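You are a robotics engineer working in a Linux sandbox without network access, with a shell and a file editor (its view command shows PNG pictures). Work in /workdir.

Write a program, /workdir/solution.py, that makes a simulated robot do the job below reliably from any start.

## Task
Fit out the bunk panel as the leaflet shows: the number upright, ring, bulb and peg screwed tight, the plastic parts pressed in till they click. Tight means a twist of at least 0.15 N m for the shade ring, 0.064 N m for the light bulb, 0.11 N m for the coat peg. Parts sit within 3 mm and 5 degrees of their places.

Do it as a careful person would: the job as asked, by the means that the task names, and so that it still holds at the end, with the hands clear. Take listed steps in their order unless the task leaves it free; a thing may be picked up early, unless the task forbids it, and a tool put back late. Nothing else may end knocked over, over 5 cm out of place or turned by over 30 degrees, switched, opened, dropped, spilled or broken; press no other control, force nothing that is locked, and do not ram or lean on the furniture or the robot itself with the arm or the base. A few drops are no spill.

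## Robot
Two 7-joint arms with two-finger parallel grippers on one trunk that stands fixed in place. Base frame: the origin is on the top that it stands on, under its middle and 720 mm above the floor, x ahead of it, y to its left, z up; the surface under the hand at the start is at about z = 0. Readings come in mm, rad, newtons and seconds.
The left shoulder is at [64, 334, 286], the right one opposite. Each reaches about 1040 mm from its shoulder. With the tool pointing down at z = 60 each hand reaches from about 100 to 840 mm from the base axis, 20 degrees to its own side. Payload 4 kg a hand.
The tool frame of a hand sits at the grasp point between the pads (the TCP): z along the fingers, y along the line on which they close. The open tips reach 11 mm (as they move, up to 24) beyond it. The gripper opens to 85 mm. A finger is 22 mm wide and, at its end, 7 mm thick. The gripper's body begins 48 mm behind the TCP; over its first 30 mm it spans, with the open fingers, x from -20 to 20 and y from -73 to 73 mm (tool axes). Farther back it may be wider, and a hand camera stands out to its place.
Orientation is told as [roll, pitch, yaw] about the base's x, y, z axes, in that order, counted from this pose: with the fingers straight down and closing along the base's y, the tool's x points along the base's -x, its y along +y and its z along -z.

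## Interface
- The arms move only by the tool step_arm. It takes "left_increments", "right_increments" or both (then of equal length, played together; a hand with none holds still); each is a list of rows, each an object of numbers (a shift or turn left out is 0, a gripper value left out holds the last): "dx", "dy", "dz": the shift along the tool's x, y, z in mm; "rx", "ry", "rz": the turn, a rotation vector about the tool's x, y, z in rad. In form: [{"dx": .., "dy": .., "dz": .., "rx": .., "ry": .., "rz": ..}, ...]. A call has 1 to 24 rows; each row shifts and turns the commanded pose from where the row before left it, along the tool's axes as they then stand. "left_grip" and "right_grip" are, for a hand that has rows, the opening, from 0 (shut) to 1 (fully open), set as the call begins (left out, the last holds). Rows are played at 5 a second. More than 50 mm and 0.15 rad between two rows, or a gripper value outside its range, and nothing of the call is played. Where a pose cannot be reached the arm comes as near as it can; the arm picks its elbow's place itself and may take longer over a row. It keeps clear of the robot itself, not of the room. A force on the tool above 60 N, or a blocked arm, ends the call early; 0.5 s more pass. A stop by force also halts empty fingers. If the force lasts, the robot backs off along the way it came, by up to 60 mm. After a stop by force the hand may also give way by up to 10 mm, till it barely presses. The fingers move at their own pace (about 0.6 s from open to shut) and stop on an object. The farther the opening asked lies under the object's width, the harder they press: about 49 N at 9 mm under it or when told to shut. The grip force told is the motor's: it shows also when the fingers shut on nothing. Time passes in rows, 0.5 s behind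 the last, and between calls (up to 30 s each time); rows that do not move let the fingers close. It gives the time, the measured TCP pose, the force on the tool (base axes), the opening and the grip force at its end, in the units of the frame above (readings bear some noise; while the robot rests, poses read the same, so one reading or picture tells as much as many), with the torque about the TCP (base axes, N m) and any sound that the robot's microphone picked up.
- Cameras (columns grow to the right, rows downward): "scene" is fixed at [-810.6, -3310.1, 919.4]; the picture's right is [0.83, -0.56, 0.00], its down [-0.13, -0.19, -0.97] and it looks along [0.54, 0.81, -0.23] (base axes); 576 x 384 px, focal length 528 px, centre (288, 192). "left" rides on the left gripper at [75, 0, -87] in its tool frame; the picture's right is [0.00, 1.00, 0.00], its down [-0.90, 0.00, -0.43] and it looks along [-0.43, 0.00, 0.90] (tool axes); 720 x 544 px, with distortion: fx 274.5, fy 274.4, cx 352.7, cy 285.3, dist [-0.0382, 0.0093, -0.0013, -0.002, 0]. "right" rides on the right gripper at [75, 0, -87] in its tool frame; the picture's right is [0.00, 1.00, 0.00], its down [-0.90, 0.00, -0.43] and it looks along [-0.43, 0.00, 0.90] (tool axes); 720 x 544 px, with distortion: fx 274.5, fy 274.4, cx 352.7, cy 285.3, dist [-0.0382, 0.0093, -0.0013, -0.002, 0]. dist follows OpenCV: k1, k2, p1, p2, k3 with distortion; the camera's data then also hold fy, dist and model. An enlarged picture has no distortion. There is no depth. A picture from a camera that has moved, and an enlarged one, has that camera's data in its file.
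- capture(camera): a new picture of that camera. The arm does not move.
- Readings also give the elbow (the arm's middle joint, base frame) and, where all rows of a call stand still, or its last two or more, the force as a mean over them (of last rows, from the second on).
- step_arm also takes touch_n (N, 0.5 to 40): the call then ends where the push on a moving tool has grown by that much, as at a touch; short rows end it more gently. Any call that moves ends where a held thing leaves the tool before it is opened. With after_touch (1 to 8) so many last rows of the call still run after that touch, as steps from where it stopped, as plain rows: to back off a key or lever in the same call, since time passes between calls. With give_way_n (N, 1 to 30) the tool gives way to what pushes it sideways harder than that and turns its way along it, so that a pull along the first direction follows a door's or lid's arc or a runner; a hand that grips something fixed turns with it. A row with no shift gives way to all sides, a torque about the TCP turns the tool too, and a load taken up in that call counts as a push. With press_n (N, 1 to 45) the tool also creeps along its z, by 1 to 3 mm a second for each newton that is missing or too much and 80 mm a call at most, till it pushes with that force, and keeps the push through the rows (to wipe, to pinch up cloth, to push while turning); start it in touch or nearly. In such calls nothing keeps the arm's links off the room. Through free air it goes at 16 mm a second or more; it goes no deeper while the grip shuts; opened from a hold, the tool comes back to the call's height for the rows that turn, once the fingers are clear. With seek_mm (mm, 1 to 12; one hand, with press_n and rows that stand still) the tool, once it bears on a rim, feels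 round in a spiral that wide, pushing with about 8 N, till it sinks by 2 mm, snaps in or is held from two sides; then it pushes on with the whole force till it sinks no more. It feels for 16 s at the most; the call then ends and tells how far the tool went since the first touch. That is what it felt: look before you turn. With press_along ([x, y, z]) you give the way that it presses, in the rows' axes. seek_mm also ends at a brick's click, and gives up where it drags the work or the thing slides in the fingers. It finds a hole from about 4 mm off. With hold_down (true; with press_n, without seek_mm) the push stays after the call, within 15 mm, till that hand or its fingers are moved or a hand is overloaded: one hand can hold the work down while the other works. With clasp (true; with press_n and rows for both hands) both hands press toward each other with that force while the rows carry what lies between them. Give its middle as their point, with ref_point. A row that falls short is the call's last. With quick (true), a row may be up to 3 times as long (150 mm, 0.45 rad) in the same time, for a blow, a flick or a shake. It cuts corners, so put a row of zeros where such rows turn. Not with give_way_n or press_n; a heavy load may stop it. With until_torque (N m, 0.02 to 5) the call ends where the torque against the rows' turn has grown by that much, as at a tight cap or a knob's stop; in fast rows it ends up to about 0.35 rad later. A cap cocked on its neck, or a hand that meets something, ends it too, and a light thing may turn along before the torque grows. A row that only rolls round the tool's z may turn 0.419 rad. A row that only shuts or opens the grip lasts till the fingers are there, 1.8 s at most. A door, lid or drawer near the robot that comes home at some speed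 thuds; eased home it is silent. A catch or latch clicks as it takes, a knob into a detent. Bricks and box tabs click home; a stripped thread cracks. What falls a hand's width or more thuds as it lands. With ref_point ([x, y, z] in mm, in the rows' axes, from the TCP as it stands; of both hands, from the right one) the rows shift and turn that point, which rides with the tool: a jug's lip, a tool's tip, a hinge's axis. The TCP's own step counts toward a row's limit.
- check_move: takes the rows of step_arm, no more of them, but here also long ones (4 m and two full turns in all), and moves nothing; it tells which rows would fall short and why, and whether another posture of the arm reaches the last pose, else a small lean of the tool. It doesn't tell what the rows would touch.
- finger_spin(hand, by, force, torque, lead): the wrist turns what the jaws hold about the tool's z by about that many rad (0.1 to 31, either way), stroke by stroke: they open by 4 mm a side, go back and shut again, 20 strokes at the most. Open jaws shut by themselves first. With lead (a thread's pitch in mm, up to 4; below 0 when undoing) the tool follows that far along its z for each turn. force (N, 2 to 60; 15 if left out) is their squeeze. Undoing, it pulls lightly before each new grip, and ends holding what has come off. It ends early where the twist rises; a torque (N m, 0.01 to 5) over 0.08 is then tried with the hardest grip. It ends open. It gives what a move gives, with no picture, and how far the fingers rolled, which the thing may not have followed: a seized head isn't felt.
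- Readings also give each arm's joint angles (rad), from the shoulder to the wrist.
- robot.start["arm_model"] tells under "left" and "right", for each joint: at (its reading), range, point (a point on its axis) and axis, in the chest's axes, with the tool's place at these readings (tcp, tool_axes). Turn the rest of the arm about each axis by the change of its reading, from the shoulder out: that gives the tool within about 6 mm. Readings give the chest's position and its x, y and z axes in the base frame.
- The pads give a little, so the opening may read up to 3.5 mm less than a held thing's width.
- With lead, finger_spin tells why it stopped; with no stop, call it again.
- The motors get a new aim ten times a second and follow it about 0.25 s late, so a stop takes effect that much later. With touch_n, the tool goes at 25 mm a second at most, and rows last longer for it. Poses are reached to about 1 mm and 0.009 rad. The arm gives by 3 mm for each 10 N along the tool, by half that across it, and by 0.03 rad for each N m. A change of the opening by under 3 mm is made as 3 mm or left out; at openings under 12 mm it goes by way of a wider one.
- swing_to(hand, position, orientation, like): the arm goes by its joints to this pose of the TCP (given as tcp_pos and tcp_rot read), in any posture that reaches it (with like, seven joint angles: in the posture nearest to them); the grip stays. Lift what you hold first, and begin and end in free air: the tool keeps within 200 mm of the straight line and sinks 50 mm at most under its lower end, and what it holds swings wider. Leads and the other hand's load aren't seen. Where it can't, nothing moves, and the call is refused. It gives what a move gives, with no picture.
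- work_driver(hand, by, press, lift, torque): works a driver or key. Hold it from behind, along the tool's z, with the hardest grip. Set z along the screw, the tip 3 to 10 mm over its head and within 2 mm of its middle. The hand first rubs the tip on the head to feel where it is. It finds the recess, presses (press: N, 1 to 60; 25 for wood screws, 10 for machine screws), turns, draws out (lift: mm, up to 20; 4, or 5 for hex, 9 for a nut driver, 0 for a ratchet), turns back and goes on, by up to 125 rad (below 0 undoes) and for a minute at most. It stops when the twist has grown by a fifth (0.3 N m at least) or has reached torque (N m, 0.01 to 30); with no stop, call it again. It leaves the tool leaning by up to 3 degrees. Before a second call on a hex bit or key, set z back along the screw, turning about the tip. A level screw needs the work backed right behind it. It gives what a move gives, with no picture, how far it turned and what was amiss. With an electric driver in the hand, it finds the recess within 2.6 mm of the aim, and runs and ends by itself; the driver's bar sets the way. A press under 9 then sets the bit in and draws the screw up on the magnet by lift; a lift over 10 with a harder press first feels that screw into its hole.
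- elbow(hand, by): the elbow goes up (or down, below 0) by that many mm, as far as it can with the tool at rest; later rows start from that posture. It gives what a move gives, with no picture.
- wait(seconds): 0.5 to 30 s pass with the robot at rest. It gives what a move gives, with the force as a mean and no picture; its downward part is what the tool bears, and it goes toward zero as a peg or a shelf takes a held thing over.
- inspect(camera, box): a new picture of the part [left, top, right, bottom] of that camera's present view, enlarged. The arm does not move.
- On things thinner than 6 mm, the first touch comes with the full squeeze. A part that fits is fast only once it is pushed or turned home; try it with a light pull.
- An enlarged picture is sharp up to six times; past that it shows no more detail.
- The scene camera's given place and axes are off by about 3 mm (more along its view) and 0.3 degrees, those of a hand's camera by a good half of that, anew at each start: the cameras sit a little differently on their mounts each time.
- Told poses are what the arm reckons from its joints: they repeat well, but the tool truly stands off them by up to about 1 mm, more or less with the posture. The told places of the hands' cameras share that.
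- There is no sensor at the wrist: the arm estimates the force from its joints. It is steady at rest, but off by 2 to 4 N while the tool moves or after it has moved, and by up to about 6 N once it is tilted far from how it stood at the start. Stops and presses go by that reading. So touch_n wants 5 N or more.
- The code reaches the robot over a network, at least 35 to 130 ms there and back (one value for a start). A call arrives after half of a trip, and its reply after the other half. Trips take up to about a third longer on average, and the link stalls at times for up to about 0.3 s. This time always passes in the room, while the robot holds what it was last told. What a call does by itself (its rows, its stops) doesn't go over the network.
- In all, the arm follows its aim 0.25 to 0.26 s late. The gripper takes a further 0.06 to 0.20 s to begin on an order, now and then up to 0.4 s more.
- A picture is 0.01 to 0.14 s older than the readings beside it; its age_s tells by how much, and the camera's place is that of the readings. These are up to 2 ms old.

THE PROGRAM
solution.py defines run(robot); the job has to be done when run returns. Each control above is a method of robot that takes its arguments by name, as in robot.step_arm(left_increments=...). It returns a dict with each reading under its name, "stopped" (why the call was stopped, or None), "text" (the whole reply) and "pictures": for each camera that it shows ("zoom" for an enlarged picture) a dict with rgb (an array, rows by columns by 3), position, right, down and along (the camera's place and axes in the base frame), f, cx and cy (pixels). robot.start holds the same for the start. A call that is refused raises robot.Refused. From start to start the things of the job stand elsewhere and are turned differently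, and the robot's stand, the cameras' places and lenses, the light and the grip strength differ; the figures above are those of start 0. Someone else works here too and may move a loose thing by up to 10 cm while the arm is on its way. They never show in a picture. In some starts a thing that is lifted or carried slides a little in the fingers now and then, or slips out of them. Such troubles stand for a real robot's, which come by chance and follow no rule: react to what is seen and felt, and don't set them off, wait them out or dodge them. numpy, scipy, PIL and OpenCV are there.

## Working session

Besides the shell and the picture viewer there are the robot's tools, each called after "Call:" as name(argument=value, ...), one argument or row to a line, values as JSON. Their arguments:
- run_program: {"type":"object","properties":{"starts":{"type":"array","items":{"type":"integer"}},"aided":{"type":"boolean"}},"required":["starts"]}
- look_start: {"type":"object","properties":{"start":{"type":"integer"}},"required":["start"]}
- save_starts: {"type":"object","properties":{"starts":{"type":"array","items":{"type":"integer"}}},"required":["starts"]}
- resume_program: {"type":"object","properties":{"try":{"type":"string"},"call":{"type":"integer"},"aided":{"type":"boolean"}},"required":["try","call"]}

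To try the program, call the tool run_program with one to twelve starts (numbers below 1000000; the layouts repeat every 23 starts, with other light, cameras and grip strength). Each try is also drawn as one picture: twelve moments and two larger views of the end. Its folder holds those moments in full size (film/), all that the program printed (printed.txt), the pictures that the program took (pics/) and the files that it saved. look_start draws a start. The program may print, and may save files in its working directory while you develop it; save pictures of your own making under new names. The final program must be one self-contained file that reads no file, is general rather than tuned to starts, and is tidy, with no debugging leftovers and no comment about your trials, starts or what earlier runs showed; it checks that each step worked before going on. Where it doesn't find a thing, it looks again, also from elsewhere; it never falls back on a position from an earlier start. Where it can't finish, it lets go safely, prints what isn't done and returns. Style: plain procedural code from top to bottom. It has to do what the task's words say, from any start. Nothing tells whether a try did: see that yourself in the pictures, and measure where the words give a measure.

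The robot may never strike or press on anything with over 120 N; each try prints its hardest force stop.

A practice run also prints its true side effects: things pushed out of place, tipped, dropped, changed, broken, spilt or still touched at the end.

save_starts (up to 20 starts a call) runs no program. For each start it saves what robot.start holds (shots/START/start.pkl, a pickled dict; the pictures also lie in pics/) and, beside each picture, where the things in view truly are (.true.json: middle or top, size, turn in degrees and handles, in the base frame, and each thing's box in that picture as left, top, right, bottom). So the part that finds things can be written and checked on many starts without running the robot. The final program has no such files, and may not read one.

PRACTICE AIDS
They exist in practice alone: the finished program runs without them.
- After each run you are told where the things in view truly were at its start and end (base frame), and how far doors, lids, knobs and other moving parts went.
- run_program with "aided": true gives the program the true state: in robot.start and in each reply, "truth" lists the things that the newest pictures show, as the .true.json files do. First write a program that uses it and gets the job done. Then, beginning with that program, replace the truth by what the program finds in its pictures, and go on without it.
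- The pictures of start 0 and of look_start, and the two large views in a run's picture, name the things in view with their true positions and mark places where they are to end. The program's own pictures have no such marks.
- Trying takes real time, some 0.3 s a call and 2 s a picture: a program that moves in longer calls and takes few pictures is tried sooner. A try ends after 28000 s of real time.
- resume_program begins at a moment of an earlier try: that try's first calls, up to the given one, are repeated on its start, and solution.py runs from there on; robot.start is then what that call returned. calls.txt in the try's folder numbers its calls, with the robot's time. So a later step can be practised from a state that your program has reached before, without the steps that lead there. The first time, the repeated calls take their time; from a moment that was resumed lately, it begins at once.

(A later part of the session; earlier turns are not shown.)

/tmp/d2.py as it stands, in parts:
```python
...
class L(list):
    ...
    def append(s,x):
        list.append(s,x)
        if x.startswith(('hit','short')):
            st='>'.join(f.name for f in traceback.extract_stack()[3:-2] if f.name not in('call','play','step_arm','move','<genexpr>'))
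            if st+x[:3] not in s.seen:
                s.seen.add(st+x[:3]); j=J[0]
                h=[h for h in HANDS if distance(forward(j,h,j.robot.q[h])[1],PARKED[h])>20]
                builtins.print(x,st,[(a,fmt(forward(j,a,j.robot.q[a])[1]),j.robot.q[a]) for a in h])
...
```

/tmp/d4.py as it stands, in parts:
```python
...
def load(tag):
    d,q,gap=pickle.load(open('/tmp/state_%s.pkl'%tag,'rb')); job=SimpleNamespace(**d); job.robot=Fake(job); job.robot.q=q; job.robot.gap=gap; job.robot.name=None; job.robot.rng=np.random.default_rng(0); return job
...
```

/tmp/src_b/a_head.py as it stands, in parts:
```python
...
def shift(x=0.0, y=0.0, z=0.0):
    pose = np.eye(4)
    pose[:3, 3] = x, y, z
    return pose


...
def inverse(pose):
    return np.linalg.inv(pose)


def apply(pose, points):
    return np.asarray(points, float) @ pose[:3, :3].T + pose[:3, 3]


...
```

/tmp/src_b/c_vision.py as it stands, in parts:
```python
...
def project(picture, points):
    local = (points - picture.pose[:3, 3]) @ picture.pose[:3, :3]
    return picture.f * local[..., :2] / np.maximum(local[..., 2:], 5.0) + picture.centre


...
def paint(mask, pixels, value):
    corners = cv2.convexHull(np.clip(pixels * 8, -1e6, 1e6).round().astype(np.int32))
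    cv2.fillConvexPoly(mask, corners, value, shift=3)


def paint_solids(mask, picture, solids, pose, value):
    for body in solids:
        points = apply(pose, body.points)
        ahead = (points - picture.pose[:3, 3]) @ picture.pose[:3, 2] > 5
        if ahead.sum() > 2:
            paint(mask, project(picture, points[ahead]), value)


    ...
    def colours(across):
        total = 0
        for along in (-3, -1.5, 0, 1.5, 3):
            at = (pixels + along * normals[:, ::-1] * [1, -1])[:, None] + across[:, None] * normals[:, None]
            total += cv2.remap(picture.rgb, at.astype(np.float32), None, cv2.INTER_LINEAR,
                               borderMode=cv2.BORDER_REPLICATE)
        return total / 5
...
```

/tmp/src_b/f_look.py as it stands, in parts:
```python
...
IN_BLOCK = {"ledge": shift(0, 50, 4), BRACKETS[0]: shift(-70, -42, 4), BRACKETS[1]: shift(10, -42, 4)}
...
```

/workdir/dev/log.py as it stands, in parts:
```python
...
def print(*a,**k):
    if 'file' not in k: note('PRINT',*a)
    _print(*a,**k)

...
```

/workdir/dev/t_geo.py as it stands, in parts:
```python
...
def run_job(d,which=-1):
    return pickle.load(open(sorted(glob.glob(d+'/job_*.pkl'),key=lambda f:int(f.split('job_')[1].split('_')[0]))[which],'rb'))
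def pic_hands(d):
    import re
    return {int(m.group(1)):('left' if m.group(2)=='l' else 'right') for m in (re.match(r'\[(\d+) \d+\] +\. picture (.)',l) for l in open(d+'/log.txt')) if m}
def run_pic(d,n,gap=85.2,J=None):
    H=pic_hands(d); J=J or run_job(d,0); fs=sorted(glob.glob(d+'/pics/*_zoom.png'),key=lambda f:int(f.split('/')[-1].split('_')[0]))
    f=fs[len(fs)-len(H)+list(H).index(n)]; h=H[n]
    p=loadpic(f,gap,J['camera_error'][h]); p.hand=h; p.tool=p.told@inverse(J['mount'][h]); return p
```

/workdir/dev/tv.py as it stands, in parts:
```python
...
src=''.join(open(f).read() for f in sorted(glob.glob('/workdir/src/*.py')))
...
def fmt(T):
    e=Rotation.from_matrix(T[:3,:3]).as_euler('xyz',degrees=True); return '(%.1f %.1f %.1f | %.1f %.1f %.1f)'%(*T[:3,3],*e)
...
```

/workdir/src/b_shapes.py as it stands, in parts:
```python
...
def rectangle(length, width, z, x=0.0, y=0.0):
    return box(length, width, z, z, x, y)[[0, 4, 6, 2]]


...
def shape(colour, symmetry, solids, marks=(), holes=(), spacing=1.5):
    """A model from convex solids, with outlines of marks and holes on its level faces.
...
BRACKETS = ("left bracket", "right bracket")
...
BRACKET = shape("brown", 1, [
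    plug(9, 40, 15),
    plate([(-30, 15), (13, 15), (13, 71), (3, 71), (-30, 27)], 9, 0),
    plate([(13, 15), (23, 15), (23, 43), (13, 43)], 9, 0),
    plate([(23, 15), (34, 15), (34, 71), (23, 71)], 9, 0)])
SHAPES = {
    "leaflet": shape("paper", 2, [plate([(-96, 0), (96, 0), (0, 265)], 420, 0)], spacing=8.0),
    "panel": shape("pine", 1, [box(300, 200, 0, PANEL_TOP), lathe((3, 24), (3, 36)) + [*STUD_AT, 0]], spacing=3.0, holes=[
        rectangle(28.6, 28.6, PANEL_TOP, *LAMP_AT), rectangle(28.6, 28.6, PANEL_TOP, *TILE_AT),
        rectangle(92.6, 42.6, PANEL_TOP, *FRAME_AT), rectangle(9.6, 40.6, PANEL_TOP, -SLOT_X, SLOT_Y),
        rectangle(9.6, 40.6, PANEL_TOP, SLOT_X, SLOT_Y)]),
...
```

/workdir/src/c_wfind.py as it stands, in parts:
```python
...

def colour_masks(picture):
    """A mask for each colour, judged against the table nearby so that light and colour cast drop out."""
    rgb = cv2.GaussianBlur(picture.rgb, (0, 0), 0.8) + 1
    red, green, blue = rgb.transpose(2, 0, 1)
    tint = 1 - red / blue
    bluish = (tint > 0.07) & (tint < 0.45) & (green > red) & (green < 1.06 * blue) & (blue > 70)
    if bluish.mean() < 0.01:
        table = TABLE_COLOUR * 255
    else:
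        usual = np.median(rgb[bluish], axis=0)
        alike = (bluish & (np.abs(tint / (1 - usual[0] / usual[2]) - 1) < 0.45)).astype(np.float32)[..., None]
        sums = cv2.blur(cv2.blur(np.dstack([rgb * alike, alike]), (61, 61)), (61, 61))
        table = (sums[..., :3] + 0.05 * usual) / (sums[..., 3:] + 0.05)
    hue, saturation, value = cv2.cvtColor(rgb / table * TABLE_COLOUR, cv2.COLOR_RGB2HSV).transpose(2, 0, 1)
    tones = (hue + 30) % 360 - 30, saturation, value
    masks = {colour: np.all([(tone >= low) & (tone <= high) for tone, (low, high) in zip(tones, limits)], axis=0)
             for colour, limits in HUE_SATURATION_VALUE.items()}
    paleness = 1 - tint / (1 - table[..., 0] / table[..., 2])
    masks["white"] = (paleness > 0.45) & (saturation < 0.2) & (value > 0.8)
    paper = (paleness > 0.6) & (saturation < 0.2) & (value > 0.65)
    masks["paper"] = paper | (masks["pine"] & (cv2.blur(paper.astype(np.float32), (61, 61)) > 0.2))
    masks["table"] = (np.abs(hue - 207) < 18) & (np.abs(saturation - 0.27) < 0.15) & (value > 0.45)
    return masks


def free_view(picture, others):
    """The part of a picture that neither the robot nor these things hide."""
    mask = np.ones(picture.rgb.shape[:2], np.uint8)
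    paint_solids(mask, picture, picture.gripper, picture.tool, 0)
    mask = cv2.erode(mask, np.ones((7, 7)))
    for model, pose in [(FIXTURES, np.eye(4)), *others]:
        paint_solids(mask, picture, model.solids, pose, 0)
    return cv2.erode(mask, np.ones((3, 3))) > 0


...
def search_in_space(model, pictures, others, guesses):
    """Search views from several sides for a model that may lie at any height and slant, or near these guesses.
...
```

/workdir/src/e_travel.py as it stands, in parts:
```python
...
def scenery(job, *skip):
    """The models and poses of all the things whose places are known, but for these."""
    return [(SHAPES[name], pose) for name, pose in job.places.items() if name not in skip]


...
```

```bash
cd /workdir; grep -n "FORCED\|PRINT\|drag\|best_match" /tmp/l76.txt | cut -c1-230 | head -32; ls runs/029_start76 | grep match_left | head -12; ls runs/029_start41 | grep match_right | head
```

```text
32:100  FORCED DROP ring (391.7 457.5 65.3 | 0 0.4 -56.9)
36:101  PRINT forced drop
37:112  best_match ring [107,110,112] table 0.61 (410.6 429 0.9 | 0 0 18.3) space 0.61 (410.7 428.7 0.8 | -0.5 -0.7 -13) => 0.61
62:146  PRINT the right arm did not get through (@3 the held thing left the tool; the commanded pose is now the measured one)
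63:155  best_match bulb [150,153,155] table 0.59 (115.7 79.5 6 | 0 71.1 78.8) space 0.68 (115.8 79.9 5.1 | -38.7 63.9 37.1) => 0.59
70:164  FORCED DROP bulb (229.3 26.1 32.5 | 37.7 45.3 137.4)
74:165  PRINT forced drop
75:174  best_match bulb [170,172,174] table 0.57 (236.5 -44.5 6.6 | 0 70.9 55) space 0.67 (236.6 -44.5 6.4 | 42.9 62.9 101.3) => 0.57
183:429  PRINT the right arm did not get through (@5 the held thing left the tool; the commanded pose is now the measured one)
184:437  best_match black module [433,435,437] table 0.40 (231 15 12.6 | 130.5 89.8 -89.2) space 0.48 (231 15 12.7 | 116.6 89.3 -103) => 0.41
191:451  best_match black module [445,448,451] table 0.55 (167.8 1.7 13.3 | 113.3 90 -104.9) space 0.65 (167.8 1.7 13.4 | 109.2 89.8 -109) => 0.55
228:537  FORCED DROP cover (293.9 116.4 58.5 | -0.1 -0.5 83.5)
232:538  PRINT forced drop
233:548  best_match cover [542,545,548] table 0.03 (336.2 84.1 0 | 0 0 -176.6) space 0.52 (296 116.4 26.7 | -3.7 -0.5 83.8) => 0.44
238:548  PRINT no way to take the cover
239:555  best_match cover [550,553,555] table 0.00 None space 0.56 (296.2 116.2 27.2 | -3.9 -0.2 83.9) => 0.47
243:566  drag cover (296.2 116.2 27.2 | -3.9 -0.2 83.9) -> (240.7 93.3 27.2 | -3.9 -0.2 83.9)
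245:566  PRINT no way to take the cover
246:573  best_match cover [568,570,573] table 0.11 (246.8 97.9 0.2 | 0 0 98.2) space 0.36 (248.8 100.2 25.7 | -0.3 0 80.9) => 0.31
286:670  FORCED DROP tile (333.4 -157.1 14.3 | -0.1 -0.2 -76.3)
290:671  PRINT forced drop
291:680  best_match tile [675,677,680] table 0.56 (332.4 -150.3 0.6 | 0.1 0 -1.9) space 0.58 (332.5 -149.8 0.7 | 1.7 0.1 -2.1) => 0.56
309:721  FORCED DROP left bracket (201.3 550.6 38.1 | 0.5 0.1 -88.8)
313:722  PRINT forced drop
314:731  best_match left bracket [726,729,731] table 0.00 None space 0.06 (269.7 477.1 6.2 | -27.6 -20.6 51.8) => 0.05
315:749  best_match left bracket [734,737,740,743,746,749] table 0.00 None space 0.20 (255.6 548.4 64.1 | 131.3 49.4 90.3) => 0.17 cpu 5.7
316:755  best_match left bracket [751,753,755] table 0.00 None space 0.18 (303.5 542 87 | -88.2 -7.3 1.2) => 0.09 cpu 5.1
317:768  best_match left bracket [758,761,765,768] table 0.00 None space 0.31 (313.1 426.3 31.4 | -105.5 -11.7 3.6) => 0.10
318:775  best_match left bracket [771,773,775] table 0.00 None space 0.07 (304.9 530.3 59.4 | 142.3 -13.9 -81.7) => 0.06
319:793  best_match left bracket [778,780,783,787,790,793] table 0.00 None space 0.29 (293.4 538 -9.1 | -19 -8.5 86) => 0.22 cpu 5.9
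320:800  best_match left bracket [796,798,800] table 0.00 None space 0.20 (301.5 537.3 105.8 | -110 -7.2 1.3) => 0.10
323:800  PRINT the left bracket was not found
job_1003_match_left_bracket.pkl
job_1012_match_left_bracket.pkl
job_1029_match_left_bracket.pkl
job_1036_match_left_bracket.pkl
job_1043_match_left_bracket.pkl
job_1062_match_left_bracket.pkl
job_1069_match_left_bracket.pkl
job_1082_match_left_bracket.pkl
job_1091_match_left_bracket.pkl
job_1107_match_left_bracket.pkl
job_1115_match_left_bracket.pkl
job_1123_match_left_bracket.pkl
job_813_match_right_bracket.pkl
job_832_match_right_bracket.pkl
job_841_match_right_bracket.pkl
job_849_match_right_bracket.pkl
job_857_match_right_bracket.pkl
job_865_match_right_bracket.pkl
job_873_match_right_bracket.pkl
job_881_match_right_bracket.pkl
job_889_match_right_bracket.pkl
job_897_match_right_bracket.pkl
```

```bash
cd /workdir; ls runs/029_start76 | grep "^o7[23]" ; ls runs/029_start76 | grep -v "^o\|^job"; ls runs/029_start76/film | head -20; python3 - <<'E'
import cv2,numpy as np
d='runs/029_start76/'
ims=[cv2.imread(d+f) for f in ['o726_match_left_bracket.jpg','o729_match_left_bracket.jpg','o731_match_left_bracket.jpg','o743_match_left_bracket.jpg']]
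ims=[cv2.resize(i,(720,544)) for i in ims]
cv2.imwrite('v/a.png',np.vstack([np.hstack(ims[:2]),np.hstack(ims[2:])]))
E
```

```text
o726_match_left_bracket.jpg
o729_match_left_bracket.jpg
o731_match_left_bracket.jpg
calls.txt
film
film.png
log.txt
pics
printed.txt
solution.py
00_0s.png
01_70s.png
02_175s.png
03_334s.png
04_585s.png
05_910s.png
06_1379s.png
07_1704s.png
08_2101s.png
09_2597s.png
10_3374s.png
11_3957s.png
```

View /workdir/v/a.png

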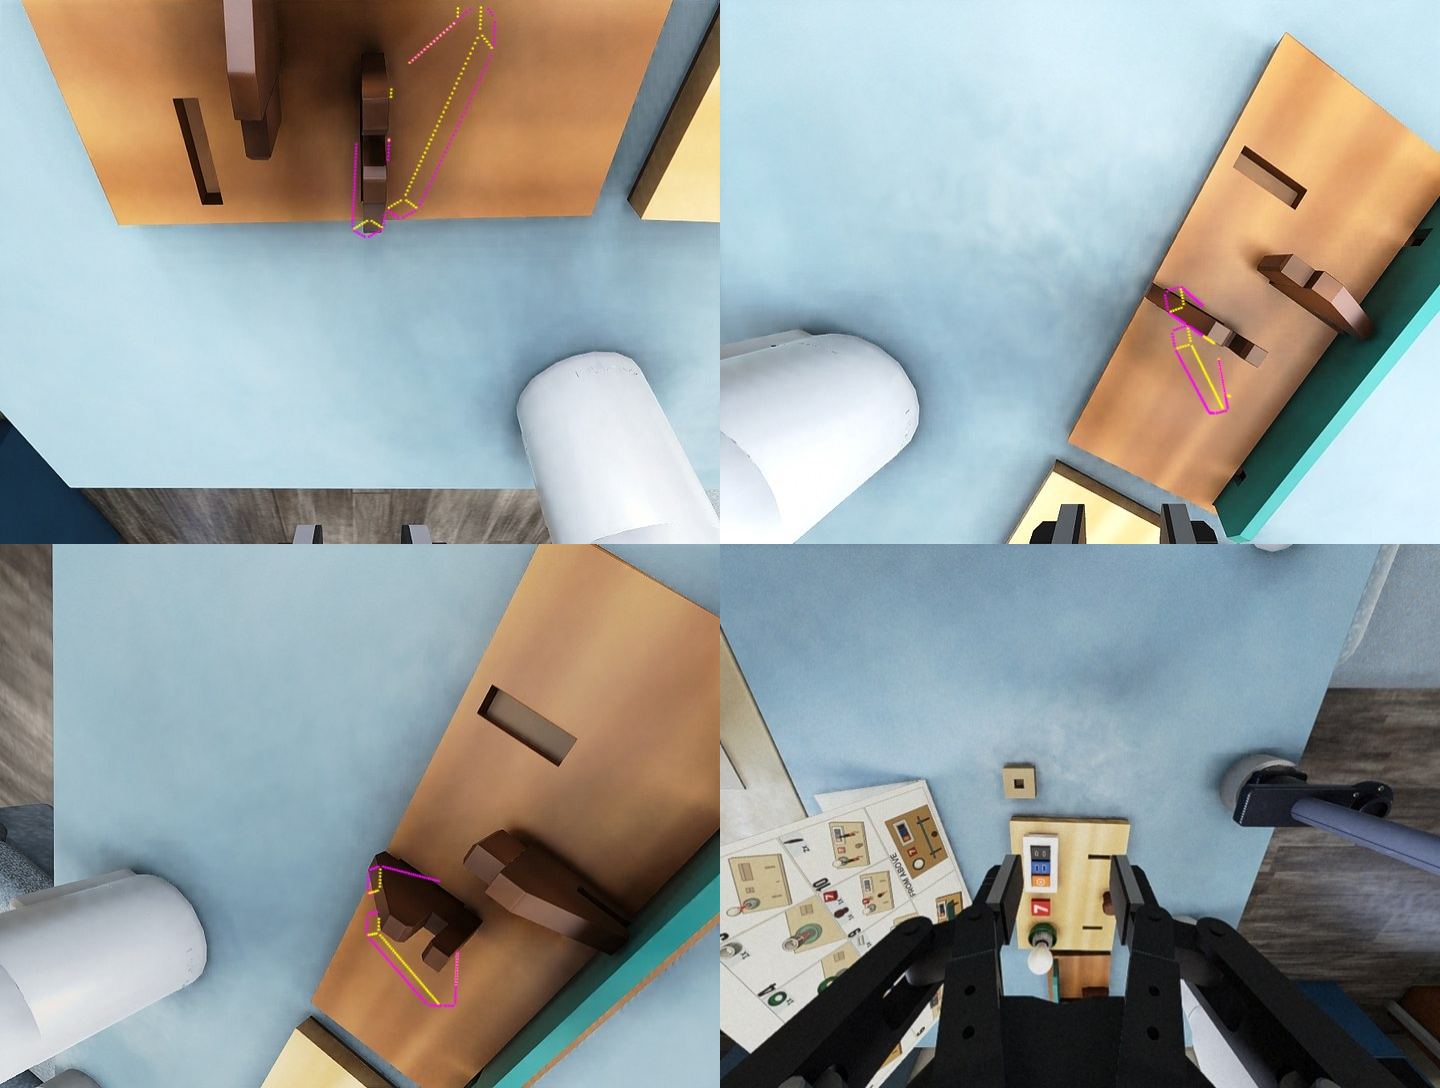

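```bash
cd /workdir; python3 - <<'E'
import cv2,numpy as np
d='runs/029_start41/'
ims=[cv2.imread(d+f) for f in ['o827_match_right_bracket.jpg','o830_match_right_bracket.jpg']]
ims=[cv2.resize(i,(720,544)) for i in ims]
cv2.imwrite('v/a.png',np.hstack(ims[:2]))
E
cat dev/t_geo.py | head -60; sed -n 1,80p dev/t_drop.py
```

```text
exec(open('/workdir/dev/tv.py').read())
np.set_printoptions(precision=2,suppress=True,linewidth=200)
def run_job(d,which=-1):
    return pickle.load(open(sorted(glob.glob(d+'/job_*.pkl'),key=lambda f:int(f.split('job_')[1].split('_')[0]))[which],'rb'))
def pic_hands(d):
    import re
    return {int(m.group(1)):('left' if m.group(2)=='l' else 'right') for m in (re.match(r'\[(\d+) \d+\] +\. picture (.)',l) for l in open(d+'/log.txt')) if m}
def run_pic(d,n,gap=85.2,J=None):
    H=pic_hands(d); J=J or run_job(d,0); fs=sorted(glob.glob(d+'/pics/*_zoom.png'),key=lambda f:int(f.split('/')[-1].split('_')[0]))
    f=fs[len(fs)-len(H)+list(H).index(n)]; h=H[n]
    p=loadpic(f,gap,J['camera_error'][h]); p.hand=h; p.tool=p.told@inverse(J['mount'][h]); return p
"""dry run: parts dropped at random in each of their rests. usage: t_drop.py N name[:rest] ..."""
import sys; A=sys.argv[1:]; sys.argv=['x']
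exec(open('/workdir/dev/t_sim.py').read())
N=int(A[0])
def case(name,rest,seed):
    rng=np.random.default_rng(seed); pl,spots=layout(int(rng.integers(23)),0); m=SHAPES[name]
    done=list(SEATS)[:list(SEATS).index(name)]
    for n in done: pl[n]=pl['panel']@SEATS[n][0]
    a=apply(pl.pop(name),m.middle)[:2]; b=(pl['panel']@SEATS[name][0])[:2,3]; tmp=SimpleNamespace(places=pl)
    for i in range(3000):
        c=a+rng.random()*(b-a)+rng.normal(size=2)*(35+i/20)
        p=shift(*c,level_at(tmp,np.r_[c,0]))@turn(Z,rng.uniform(0,6.28))@rest
        pts=apply(p,m.edges[::3,0])
        if on_table(pts) and clearance(tmp,pts+1.5*Z,np.zeros(len(pts)))>1 and c[0]>60: break
    pl[name]=p; job=mkjob(pl,spots,seed); job.fitted=done; job.fast=set(done); job.read={'frame'}; job.trace=[]
    return job
for a in A[1:]:
    name,_,r=a.partition(':'); name=[n for n in SEATS if n.startswith(name)][0]
    for k,rest in enumerate(SHAPES[name].rests):
        if r and str(k) not in r: continue
        res=[]; t=time.time()
        for seed in range(N):
            job=case(name,rest,seed); job.robot.name=name; why='many'
            for go_ in range(10):
                try: fit(job,name)
                except Trouble as e:
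                    why=str(e)[:9]; job.setbacks=min(max(0,go_-2),4)
                    if 'no way to' not in str(e): break
                if name in job.fitted: break
            res.append((str(go_+1) if name in job.fitted else '[%d:%s@%d]'%(seed,why,go_))+''.join('!'+b for b in set(job.robot.bad) if b.startswith(('hit','short'))))
        print(name,k,'tilt %.0f'%np.degrees(tilt(rest)),' '.join(res),'%.0fs'%(time.time()-t),flush=True)
```

View /workdir/v/a.png

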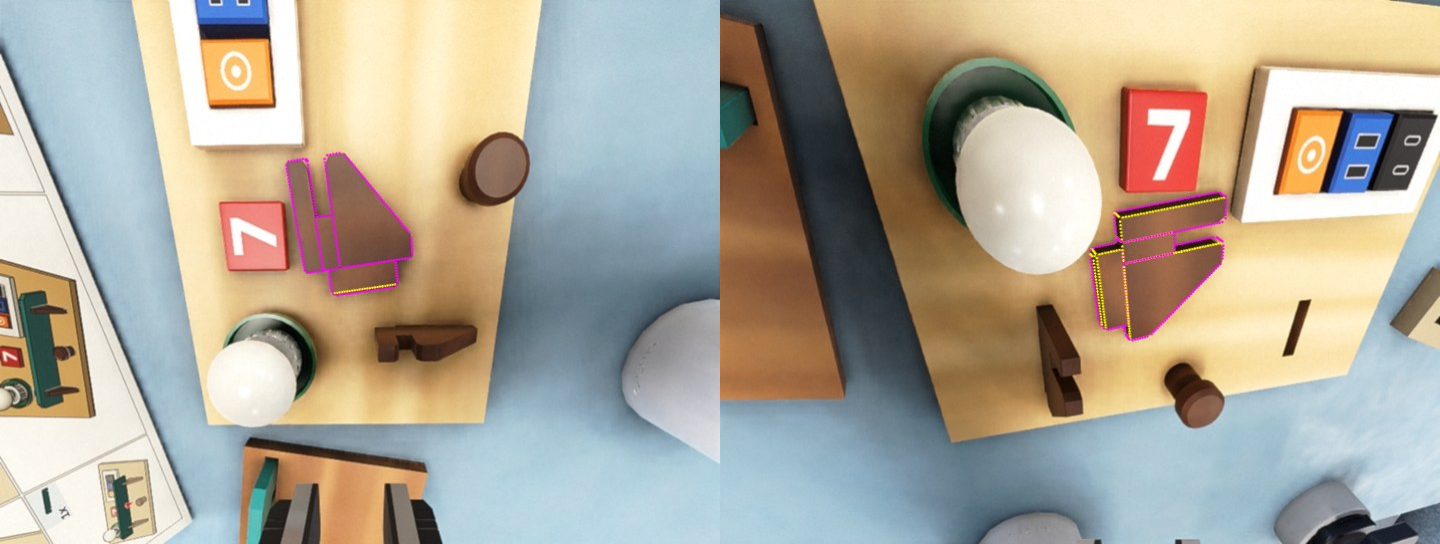

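```bash
cd /workdir; cat dev/tv.py | head -50; cat > /tmp/b1.py <<'E'
exec(open('/workdir/dev/t_geo.py').read())
d='runs/029_start76'
J=pickle.load(open(d+'/job_731_match_left_bracket.pkl','rb')); job=SimpleNamespace(**J)
name='left bracket'; m=SHAPES[name]
pics=[run_pic(d,n,85.2,J) for n in (726,729,731)]
exp=job.places[name]; print(fmt(exp), fmt(inverse(job.places['block'])@exp))
others=scenery(job,name)
for dz in (0,-10,-20):
    r=search_in_space(m,pics,others,[shift(z=dz)@exp])
    print(dz,[(fmt(p),round(s,2)) for p,s in r[-1:]])
r=search_in_space(m,pics,others,[])
for p,s in r: print(fmt(p),round(s,2))
for p in pics:
    p.colours=colour_masks(p)
cv2.imwrite('v/a.png',np.hstack([cv2.resize(p.colours['brown'].astype(np.uint8)*255,(480,362)) for p in pics]))
E
OMP_NUM_THREADS=1 python3 /tmp/b1.py
```

```text
"""offline helpers"""
import sys,json,glob,pickle,os,time
src=''.join(open(f).read() for f in sorted(glob.glob('/workdir/src/*.py')))
exec(src)
MOUNT=np.eye(4); MOUNT[:3]=np.column_stack([[0,1,0],[-0.9026,0,-0.4305],[-0.4305,0,0.9026],[74.8,0,-87.6]])
def loadpic(f,gap=85.2,err=np.eye(4)):
    f=f[:-4] if f.endswith('.png') else f
    d=json.load(open(f+'.json')); rgb=cv2.imread(f+'.png')[:,:,::-1].astype(np.float32)
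    if 'dist' in d:
        K=np.array([[d['f'],0,d['cx']-.5],[0,d['fy'],d['cy']-.5],[0,0,1]]); rgb=cv2.undistort(rgb,K,np.array(d['dist']))
    told=camera_pose(d)
    return SimpleNamespace(rgb=rgb,f=d['f'],told=told,centre=np.array([d['cx'],d['cy']])-.5,pose=told@err,tool=told@inverse(MOUNT),gripper=gripper_solids(gap),colours=None)
def overlay(pic,items,s=1,grip=False,others=()):
    im=cv2.resize(pic.rgb[:,:,::-1].astype(np.uint8),None,fx=s,fy=s,interpolation=cv2.INTER_CUBIC)
    for m,T in items:
        P,n,w=visible_edges(m,T,pic,others)
        for p,ww in zip(project(pic,apply(T,P)),w):
            cv2.circle(im,tuple((((p+.5)*s-.5)*8).round().astype(int).tolist()),6,(255,0,255) if ww==1 else (0,255,255),-1,cv2.LINE_AA,3)
    if grip:
        for b in pic.gripper:
            cv2.polylines(im,[cv2.convexHull((project(pic,apply(pic.tool,b.points))*s).astype(np.int32))],True,(0,255,0),1)
    return im
def grid(ims,cols,out='/workdir/v/a.png',w=None):
    if w: ims=[cv2.resize(i,(w,int(w*i.shape[0]/i.shape[1])),interpolation=cv2.INTER_AREA) for i in ims]
    H=max(i.shape[0] for i in ims);W=max(i.shape[1] for i in ims)
    ims=[np.pad(i,((0,H-i.shape[0]),(0,W-i.shape[1]),(0,0))) for i in ims]
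    while len(ims)%cols: ims.append(ims[0]*0)
    cv2.imwrite(out,np.vstack([np.hstack(ims[i:i+cols]) for i in range(0,len(ims),cols)]))
def P(x,y,yaw,z=0): return shift(x,y,z)@turn(Z,np.radians(yaw))
def fmt(T):
    e=Rotation.from_matrix(T[:3,:3]).as_euler('xyz',degrees=True); return '(%.1f %.1f %.1f | %.1f %.1f %.1f)'%(*T[:3,3],*e)
TRUE={}
for s in range(23):
    TRUE[s]={}
    for c in ['scene','left','right']:
        for t in json.load(open(f'/workdir/shots/{s}/pics/000_{c}.true.json'))['things']: TRUE[s][t['name']]=t
NAMES={'panel':'bunk panel','leaflet':'leaflet','block':'slotted block','stand':'bulb stand','holder':'lamp holder','shade':'lamp shade','ring':'shade ring','bulb':'light bulb','frame':'module frame','orange module':'touch switch module','blue module':'wide port module','black module':'slim port module','cover':'cover plate','peg':'coat peg','tile':'bed number tile','ledge':'phone ledge'}
def survey_sets():
    out={}
    for d in sorted(glob.glob('/workdir/runs/00[78]_start*')):
        s=int(d.split('start')[1]); out[s]=sorted(glob.glob(d+'/pics/*_zoom.png'))
    return out
(176.2 501.5 74.3 | 1.1 -0.0 -89.2) (4.5 -97.4 73.9 | 1.0 -0.1 -0.5)
0 [('(179.7 498.0 75.4 | 0.8 -1.8 -91.4)', np.float64(-0.0))]
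-10 [('(179.8 497.7 63.2 | 0.6 -1.8 -91.4)', np.float64(0.0))]
-20 [('(178.0 498.2 54.4 | -0.7 -2.1 -93.1)', np.float64(0.0))]
(278.3 520.3 74.9 | 20.3 28.0 170.5) 0.05
(229.1 506.3 52.6 | -90.4 -2.6 -142.1) 0.04
(242.7 482.0 13.0 | -0.3 4.4 34.8) 0.03
(226.6 500.8 31.3 | -71.5 21.0 -135.8) 0.04
(269.7 477.1 6.2 | -27.6 -20.6 51.8) 0.06
```

View /workdir/v/a.png

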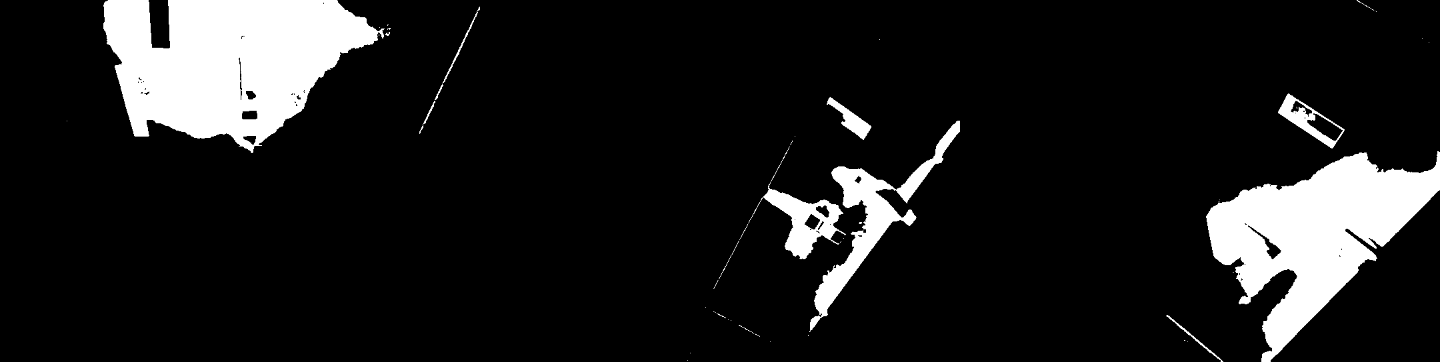

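```bash
cd /workdir; cat > /tmp/b2.py <<'E'
exec(open('/workdir/dev/t_geo.py').read())
import re,inspect
s=src[src.index('def colour_masks'):src.index('def free_view')].replace('def colour_masks','def tones_of').replace('    masks = {colour','    return tones\n    masks = {colour')
exec(s)
def stats(v): return ' '.join('%5.2f'%x if abs(x)<3 else '%5.0f'%x for x in np.percentile(v,[3,10,50,90,97]))
for d in sorted(glob.glob('runs/028_start*'))+sorted(glob.glob('runs/029_start*')):
    J=run_job(d,0); job=SimpleNamespace(**J); H=list(pic_hands(d))
    B=[];K=[]
    ns=H[:10]+[int(os.path.basename(f)[1:].split('_')[0]) for f in glob.glob(d+'/o*_seen_left_bracket.jpg')][:1]
    for n in ns:
        p=run_pic(d,n,85.2,J); t=np.dstack(tones_of(p))
        allb=[(SHAPES[k],job.places[k]) for k in IN_BLOCK]
        fr=free_view(p,[(SHAPES['ledge'],job.places['ledge']),(SHAPES['leaflet'],job.places['leaflet'])])
        m=np.zeros(t.shape[:2],np.uint8)
        for k in BRACKETS: paint_solids(m,p,BRACKET.solids[1:],job.places[k],1)
        B.append(t[(cv2.erode(m,np.ones((3,3)))>0)&fr])
        k=np.zeros(t.shape[:2],np.uint8); paint(k,project(p,apply(job.places['block'],rectangle(235,135,18))),1)
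        fr=free_view(p,allb+[(SHAPES['leaflet'],job.places['leaflet'])])
        K.append(t[(k>0)&fr])
    B=np.vstack(B);K=np.vstack(K); K=K[K[:,2]<0.62] if (K[:,2]<0.62).sum()>20 else K
    print(d[5:],'B h',stats(B[:,0]),'v',stats(B[:,2]),'| K h',stats(K[:,0]),'v',stats(K[:,2]),flush=True)
E
OMP_NUM_THREADS=1 python3 /tmp/b2.py
```

```text
028_start70 B h    15    17    20    22    23 v  0.11  0.18  0.24  0.47  0.55 | K h    20    22    24    28   205 v  0.16  0.23  0.47  0.60  0.61
028_start71 B h    16    18    20    23    25 v  0.14  0.19  0.27  0.48  0.58 | K h    24    25    28    31    35 v  0.41  0.48  0.57  0.61  0.62
028_start72 B h     5    17    20    24   288 v  0.07  0.09  0.21  0.39  0.51 | K h    22    22    25    27    28 v  0.28  0.33  0.51  0.60  0.62
028_start73 B h    17    18    20    22    24 v  0.12  0.18  0.25  0.40  0.50 | K h    21    22    25   203   208 v  0.13  0.23  0.49  0.60  0.61
028_start74 B h    10    18    21    26   270 v  0.08  0.11  0.23  0.50  0.78 | K h    22    23    25    28    28 v  0.34  0.40  0.54  0.61  0.62
028_start75 B h    -6     8    20    22    24 v  0.11  0.15  0.30  0.44  0.50 | K h    21    22    24    26    27 v  0.24  0.29  0.50  0.60  0.61
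028_start76 B h    16    18    20    21    23 v  0.15  0.20  0.30  0.54  0.57 | K h    23    24    27    29    31 v  0.44  0.49  0.57  0.61  0.62
028_start77 B h    13    17    20    24   268 v  0.09  0.11  0.28  0.46  0.65 | K h    21    22    23    25    26 v  0.32  0.37  0.50  0.60  0.61
028_start78 B h -1.87    10    19    21    23 v  0.06  0.08  0.19  0.40  0.52 | K h    21    22    24    26    27 v  0.25  0.32  0.49  0.60  0.61
028_start79 B h -0.31    11    19    22    24 v  0.11  0.14  0.32  0.51  0.58 | K h    20    21    23    25    26 v  0.24  0.29  0.49  0.60  0.61
028_start80 B h     7    16    19    24   296 v  0.07  0.08  0.21  0.42  0.53 | K h    22    22    25    27    28 v  0.24  0.30  0.48  0.60  0.61
028_start81 B h -0.18    13    20    23   205 v  0.10  0.16  0.29  0.45  0.72 | K h    22    22    24    26    27 v  0.30  0.37  0.52  0.60  0.62
029_start0 B h    14    17    20    23    24 v  0.12  0.15  0.27  0.46  0.55 | K h    24    25    27    31    32 v  0.45  0.48  0.57  0.61  0.62
029_start13 B h  1.04    16    20    22   285 v  0.18  0.21  0.33  0.42  0.55 | K h    22    22    24    26    27 v  0.29  0.35  0.53  0.60  0.62
029_start38 B h -1.12    11    19    22    24 v  0.10  0.16  0.34  0.50  0.56 | K h    21    22    23    26    27 v  0.25  0.30  0.51  0.60  0.61
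029_start41 B h -1.57    18    21    30   204 v  0.08  0.12  0.41  0.89  0.95 | K h    21    22    24    26    27 v  0.25  0.32  0.47  0.59  0.61
029_start44 B h   -12    15    20    23    26 v  0.07  0.10  0.24  0.40  0.62 | K h    21    22    24    26    27 v  0.24  0.30  0.46  0.58  0.61
029_start76 B h    16    19    26   210   212 v  0.12  0.18  0.32  0.89  0.92 | K h     7    20    24    28   184 v  0.11  0.21  0.43  0.58  0.61
```

```bash
cd /workdir; cat > /tmp/b3.py <<'E'
import glob,re
for d in sorted(glob.glob('runs/02[1389]_start*')):
    L=open(d+'/log.txt').read().split('\n'); part=None; t0=0; p0=None; n=0
    for i,l in enumerate(L):
        m=re.match(r'\[(\d+) (\d+)\] ===== (.*)',l)
        if m: part=m.group(3); p0=None
        m=re.match(r'\[(\d+) (\d+)\].*-> \[([^\]]*)\].* part\(',l)
        if m and p0 is None: p0=[float(x) for x in m.group(3).split(',')]; t0=int(m.group(2)); n=int(m.group(1))
        if 'left the tool' in l and 'PRINT' not in l and 'TROUBLE' not in l and 'TEXT' not in l and m and 'press_n' not in l:
            p=[float(x) for x in m.group(3).split(',')]
            print(d[5:],part,'call +%d'%(int(m.group(1))-n),'dt',int(m.group(2))-t0,'dxy %.0f z %.0f'%(((p[0]-p0[0])**2+(p[1]-p0[1])**2)**.5,p[2]),l.split()[2:5])
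E
python3 /tmp/b3.py
```

```text
021_start47 blue module call +2 dt 4 dxy 129 z 105 ['swing_to', 'l', '0']
021_start47 peg call +2 dt 6 dxy 67 z 61 ['step_arm', 'l', '11']
023_start61 frame call +0 dt 0 dxy 0 z 54 ['step_arm', 'l', '3']
023_start61 cover call +1 dt 2 dxy 82 z 37 ['step_arm', 'r', '24']
023_start65 orange module call +12 dt 20 dxy 47 z 55 ['step_arm', 'r', '24']
023_start65 blue module call +26 dt 39 dxy 38 z 57 ['step_arm', 'l', '24']
023_start67 frame call +0 dt 0 dxy 0 z 53 ['step_arm', 'l', '3']
023_start67 blue module call +1 dt 4 dxy 144 z 66 ['step_arm', 'l', '17']
023_start67 blue module call +1 dt 4 dxy 149 z 67 ['step_arm', 'l', '24']
028_start71 shade call +1 dt 1 dxy 22 z 48 ['step_arm', 'r', '5']
028_start75 cover call +1 dt 5 dxy 340 z 62 ['step_arm', 'r', '24']
028_start75 peg call +1 dt 2 dxy 118 z 61 ['step_arm', 'l', '24']
028_start76 holder call +1 dt 7 dxy 495 z 92 ['step_arm', 'r', '24']
028_start79 frame call +1 dt 4 dxy 287 z 79 ['step_arm', 'r', '20']
028_start79 blue module call +1 dt 2 dxy 79 z 57 ['step_arm', 'r', '18']
028_start80 holder call +1 dt 3 dxy 166 z 86 ['step_arm', 'l', '20']
028_start80 cover call +1 dt 2 dxy 115 z 36 ['step_arm', 'l', '24']
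028_start81 frame call +1 dt 4 dxy 229 z 77 ['step_arm', 'r', '21']
028_start81 tile call +0 dt 0 dxy 0 z 59 ['step_arm', 'r', '3']
029_start13 frame call +1 dt 1 dxy 0 z 53 ['step_arm', 'r', '24']
029_start13 right bracket call +1 dt 2 dxy 77 z 84 ['step_arm', 'l', '24']
029_start76 bulb call +0 dt 0 dxy 0 z 53 ['step_arm', 'r', '3']
029_start76 black module call +1 dt 1 dxy 51 z 65 ['step_arm', 'r', '16']
```

```bash
cd /workdir; python3 dev/lg.py 029_start13 > /tmp/l13.txt; n=$(grep -n "===== right bracket" /tmp/l13.txt | head -1 | cut -d: -f1); tail -n +$n /tmp/l13.txt | cut -c1-210 | head -70
```

```text
641 1478s ===== right bracket
643  seen_again right bracket True a0.73 (166 121.6 3 | 0.2 -0.1 -120.4)
643  approach right bracket right cost 5 open 25 lean 15/15 base panel from (166 121.6 3 | 0.2 -0.1 -120.4) to (260 -287.1 7.8 | 0.1 0.1 -90.6)
647  low_way 18 poses z 109 103 110 102 87 117 117 117 117
648  FORCED DROP right bracket (144.5 -38.1 31.2 | 4.4 -0.3 -109.8)
649  travel TROUBLE forced drop
649  line_up TROUBLE forced drop
649  seat_part TROUBLE forced drop
649  PRINT forced drop
658  best_match right bracket [653,656,658] table 0.06 (160.7 -73.8 4.7 | 8.4 -90 77.1) space 0.09 (174.6 -102.1 2.4 | 15.7 3.4 -143.6) => 0.08 cpu 7.8
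678  best_match right bracket [663,666,669,672,675,678] table 0.39 (139.3 -78.6 3.6 | 71.2 90 14.3) space 0.46 (139.3 -78.6 3.5 | 86.3 89.5 29.5) => 0.39 cpu 9.8
686  best_match right bracket [681,683,686] table 0.10 (159.5 -74 4.5 | 72.7 -89.9 16.6) space 0.31 (140.4 -79.6 7.2 | 106.7 89.5 49.7) => 0.26 cpu 8.4
686  find_again right bracket(140.4 -79.6 7.2 | 106.7 89.5 49.7) cpu 27.3
686 1576s ===== right bracket
686  plan_staging right bracket left cost 5.7 open 80 lean 15/15 base None from (140.4 -79.6 7.2 | 106.7 89.5 49.7) to (380.2 86.6 4.5 | 60 90 0)
692  seen_again right bracket True a0.65 (139.9 -77.7 5 | -13.3 89.9 -70.3)
692  approach right bracket left cost 5.7 open 80 lean 15/15 base None from (139.9 -77.7 5 | -13.3 89.9 -70.3) to (380.2 86.6 4.5 | 60 90 0)
696  low_way 13 poses z 74 75 75 75 59 64 73 73 73 67 53 44 36
699  held right bracket a0.61 (-0.2 -0.3 -0.5 | 0 -2.4 0.1)
704 1620s ===== right bracket
704  plan_staging right bracket left cost 8.3 open 80 lean 30/60 base None from (380.2 86.6 4.5 | 60 90 0) to (460 180 0 | 0 0 -120)
706  seen_again right bracket True a0.68 (380.6 86.6 5.2 | 67.1 89.9 6.9)
706  approach right bracket left cost 8.3 open 80 lean 30/60 base None from (380.6 86.6 5.2 | 67.1 89.9 6.9) to (460 180 0 | 0 0 -120)
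710  low_way 21 poses z 44 46 65 90 65 54 54 54 50 44 37
717  held right bracket a0.63 (1 -0.4 -0.1 | 0.1 -0.2 -0.1)
721 1646s ===== right bracket
724  seen_again right bracket True a0.92 (459.1 180.9 -0.2 | -0.1 0 -120.5)
724  approach right bracket left cost 3.5 open 25 lean 0/0 base panel from (459.1 180.9 -0.2 | -0.1 0 -120.5) to (260 -287.1 7.8 | 0.1 0.1 -90.6)
728  low_way 22 poses z 91 85 85 85 85 114 143 168 143 124 108
729   l 24 F [-0.9,-0.6,0.7] gap 0 43.9 part(-362.2 67.1 13.4 | 0.1 -0.2 -26.5) @6 the held thing left the tool
729  travel TROUBLE the left arm did not get through (@6 the held thing left the tool; the commanded pose is now the measured one)
729  line_up TROUBLE the left arm did not get through (@6 the held thing left the tool; the commanded pose is now the measured one)
729  seat_part TROUBLE the left arm did not get through (@6 the held thing left the tool; the commanded pose is now the measured one)
729  PRINT the left arm did not get through (@6 the held thing left the tool; the commanded pose is now the measured one)
737  best_match right bracket [733,735,737] table 0.05 (432.6 159.4 -1 | 0.1 0.1 60.6) space 0.05 (438.9 149.6 -13.4 | 36.9 -6.6 -108.3) => 0.05 cpu 6.9
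755  best_match right bracket [740,743,746,749,752,755] table 0.43 (441.1 175 3.1 | -60.1 89.9 -179.5) space 0.50 (441.1 175 2.8 | -60.1 88.4 -179.5) => 0.43 cpu 12.5
764  best_match right bracket [758,761,764] table 0.04 (387.3 159.8 5 | -81.5 -90 -92.1) space 0.17 (286 48.1 39.9 | 116 41.7 -30.7) => 0.11 cpu 8.5
776  best_match right bracket [767,769,773,776] table 0.43 (442.4 175.2 3 | 53.6 89.9 -66.1) space 0.28 (428.8 172.9 30.8 | -118.1 79 125.3) => 0.43 cpu 8
785  best_match right bracket [780,782,785] table 0.04 (387.5 159.6 5.6 | -88.8 -90 -84.7) space 0.14 (440.8 175.6 5.3 | 26.7 89 -92.6) => 0.12 cpu 10.2
802  best_match right bracket [788,790,793,797,799,802] table 0.37 (440.7 175.4 3.9 | -93.4 89.9 147.1) space 0.43 (440.7 175.4 3.7 | -73.3 87.6 167.3) => 0.37 cpu 9
812  best_match right bracket [806,809,812] table 0.03 (435.1 158 -0.2 | -0.1 0 -46.7) space 0.13 (441.1 175.8 6.2 | 26.3 89.7 -93.3) => 0.11 cpu 7.5
812  find_again TROUBLE the right bracket was not found
812  recover TROUBLE the right bracket was not found
812  PRINT the right bracket was not found
820  best_match right bracket [815,817,820] table 0.06 (440.8 176.4 4.9 | -145 89.9 100.3) space 0.06 (428 160 -6 | 28.8 -3.7 58.4) => 0.06 cpu 9.8
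838  best_match right bracket [823,826,829,832,835,838] table 0.42 (441.2 174.9 3.4 | -51.4 89.9 -170.9) space 0.49 (441.1 174.9 3.1 | -56.1 88.2 -175.6) => 0.42 cpu 12.6
847  best_match right bracket [841,844,847] table 0.04 (387.4 160.1 5.6 | 25.7 -89.9 160.9) space 0.17 (290.2 60.4 37.5 | 108 41.4 -30.6) => 0.12 cpu 10.2
860  best_match right bracket [850,853,857,860] table 0.44 (442.3 175.4 1.9 | 47.2 89.9 -72.5) space 0.28 (425.1 169.4 38.6 | 143.7 36.2 26.2) => 0.44 cpu 7.8
869  best_match right bracket [864,867,869] table 0.04 (401.9 150.5 4.1 | -23.9 -89.9 -149.5) space 0.17 (242.3 7.1 23.7 | 61.1 -27 147.8) => 0.12 cpu 8.7
886  best_match right bracket [872,874,877,881,883,886] table 0.36 (440.7 175.4 3.6 | -103.9 90 136.6) space 0.43 (440.8 175.5 3.6 | -82.4 87.9 158.2) => 0.36 cpu 9.7
896  best_match right bracket [890,893,896] table 0.03 (387.1 159.8 4.8 | -98.6 -90 -75.2) space 0.18 (272.1 62.2 16.6 | -46.2 -38.8 149.6) => 0.11 cpu 6.7
896  find_again TROUBLE the right bracket was not found
896  recover TROUBLE the right bracket was not found
896  PRINT the right bracket was not found
904  best_match right bracket [899,901,904] table 0.06 (402.1 150.7 4.9 | -34.4 -90 -139.2) space 0.08 (460.8 136 56 | -116.6 -5.5 60.4) => 0.06 cpu 5.9
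922  best_match right bracket [907,910,913,916,919,922] table 0.41 (441.1 175 3.1 | -70.8 89.9 169.7) space 0.49 (441.1 175 2.8 | -62.7 88 177.8) => 0.42 cpu 10.8
931  best_match right bracket [925,928,931] table 0.04 (387.4 159.1 5.3 | 46.1 -90 140.8) space 0.14 (441.1 175.6 5.9 | 69.5 88.8 -49.9) => 0.12 cpu 8.6
944  best_match right bracket [934,937,941,944] table 0.44 (442.7 175.6 2.1 | 62.7 89.9 -57.1) space 0.44 (439.5 175.2 9.6 | -154.9 85.4 87) => 0.44 cpu 6.6
953  best_match right bracket [948,951,953] table 0.04 (387.1 159.6 4.6 | -42.1 -90 -131.4) space 0.15 (440.9 175.7 5.3 | 22.8 89.5 -96.5) => 0.13 cpu 8.1
971  best_match right bracket [956,959,962,966,968,971] table 0.37 (440.6 175.4 3.9 | -96.3 90 144.4) space 0.43 (440.6 175.5 3.6 | -76.3 88 164.5) => 0.37 cpu 9.4
981  best_match right bracket [975,978,981] table 0.03 (423 184.6 5.7 | -60.2 -90 156.6) space 0.19 (263 -2.9 47.7 | 151.6 -38.7 149.3) => 0.11 cpu 7.7
981  find_again TROUBLE the right bracket was not found
981  recover TROUBLE the right bracket was not found
981  PRINT the right bracket was not found
989  best_match right bracket [984,986,989] table 0.18 (440.9 175.1 5.8 | -10.4 89.8 -129.9) space 0.16 (167.6 201 -3.5 | -36 -28.1 -120.7) => 0.18 cpu 7.9
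989  find_again right bracket(440.9 175.1 5.8 | -10.4 89.8 -129.9) cpu 8.3
989 2354s ===== right bracket
989  plan_staging right bracket left cost 8.5 open 80 lean 30/60 base None from (440.9 175.1 5.8 | -10.4 89.8 -129.9) to (460 180 0 | 0 0 -120)
992  seen_again right bracket True a0.67 (441.6 176.3 4.9 | 172.3 89.8 52.8)
992  approach right bracket left cost 8.5 open 80 lean 30/60 base None from (441.6 176.3 4.9 | 172.3 89.8 52.8) to (460 180 0 | 0 0 -120)
```

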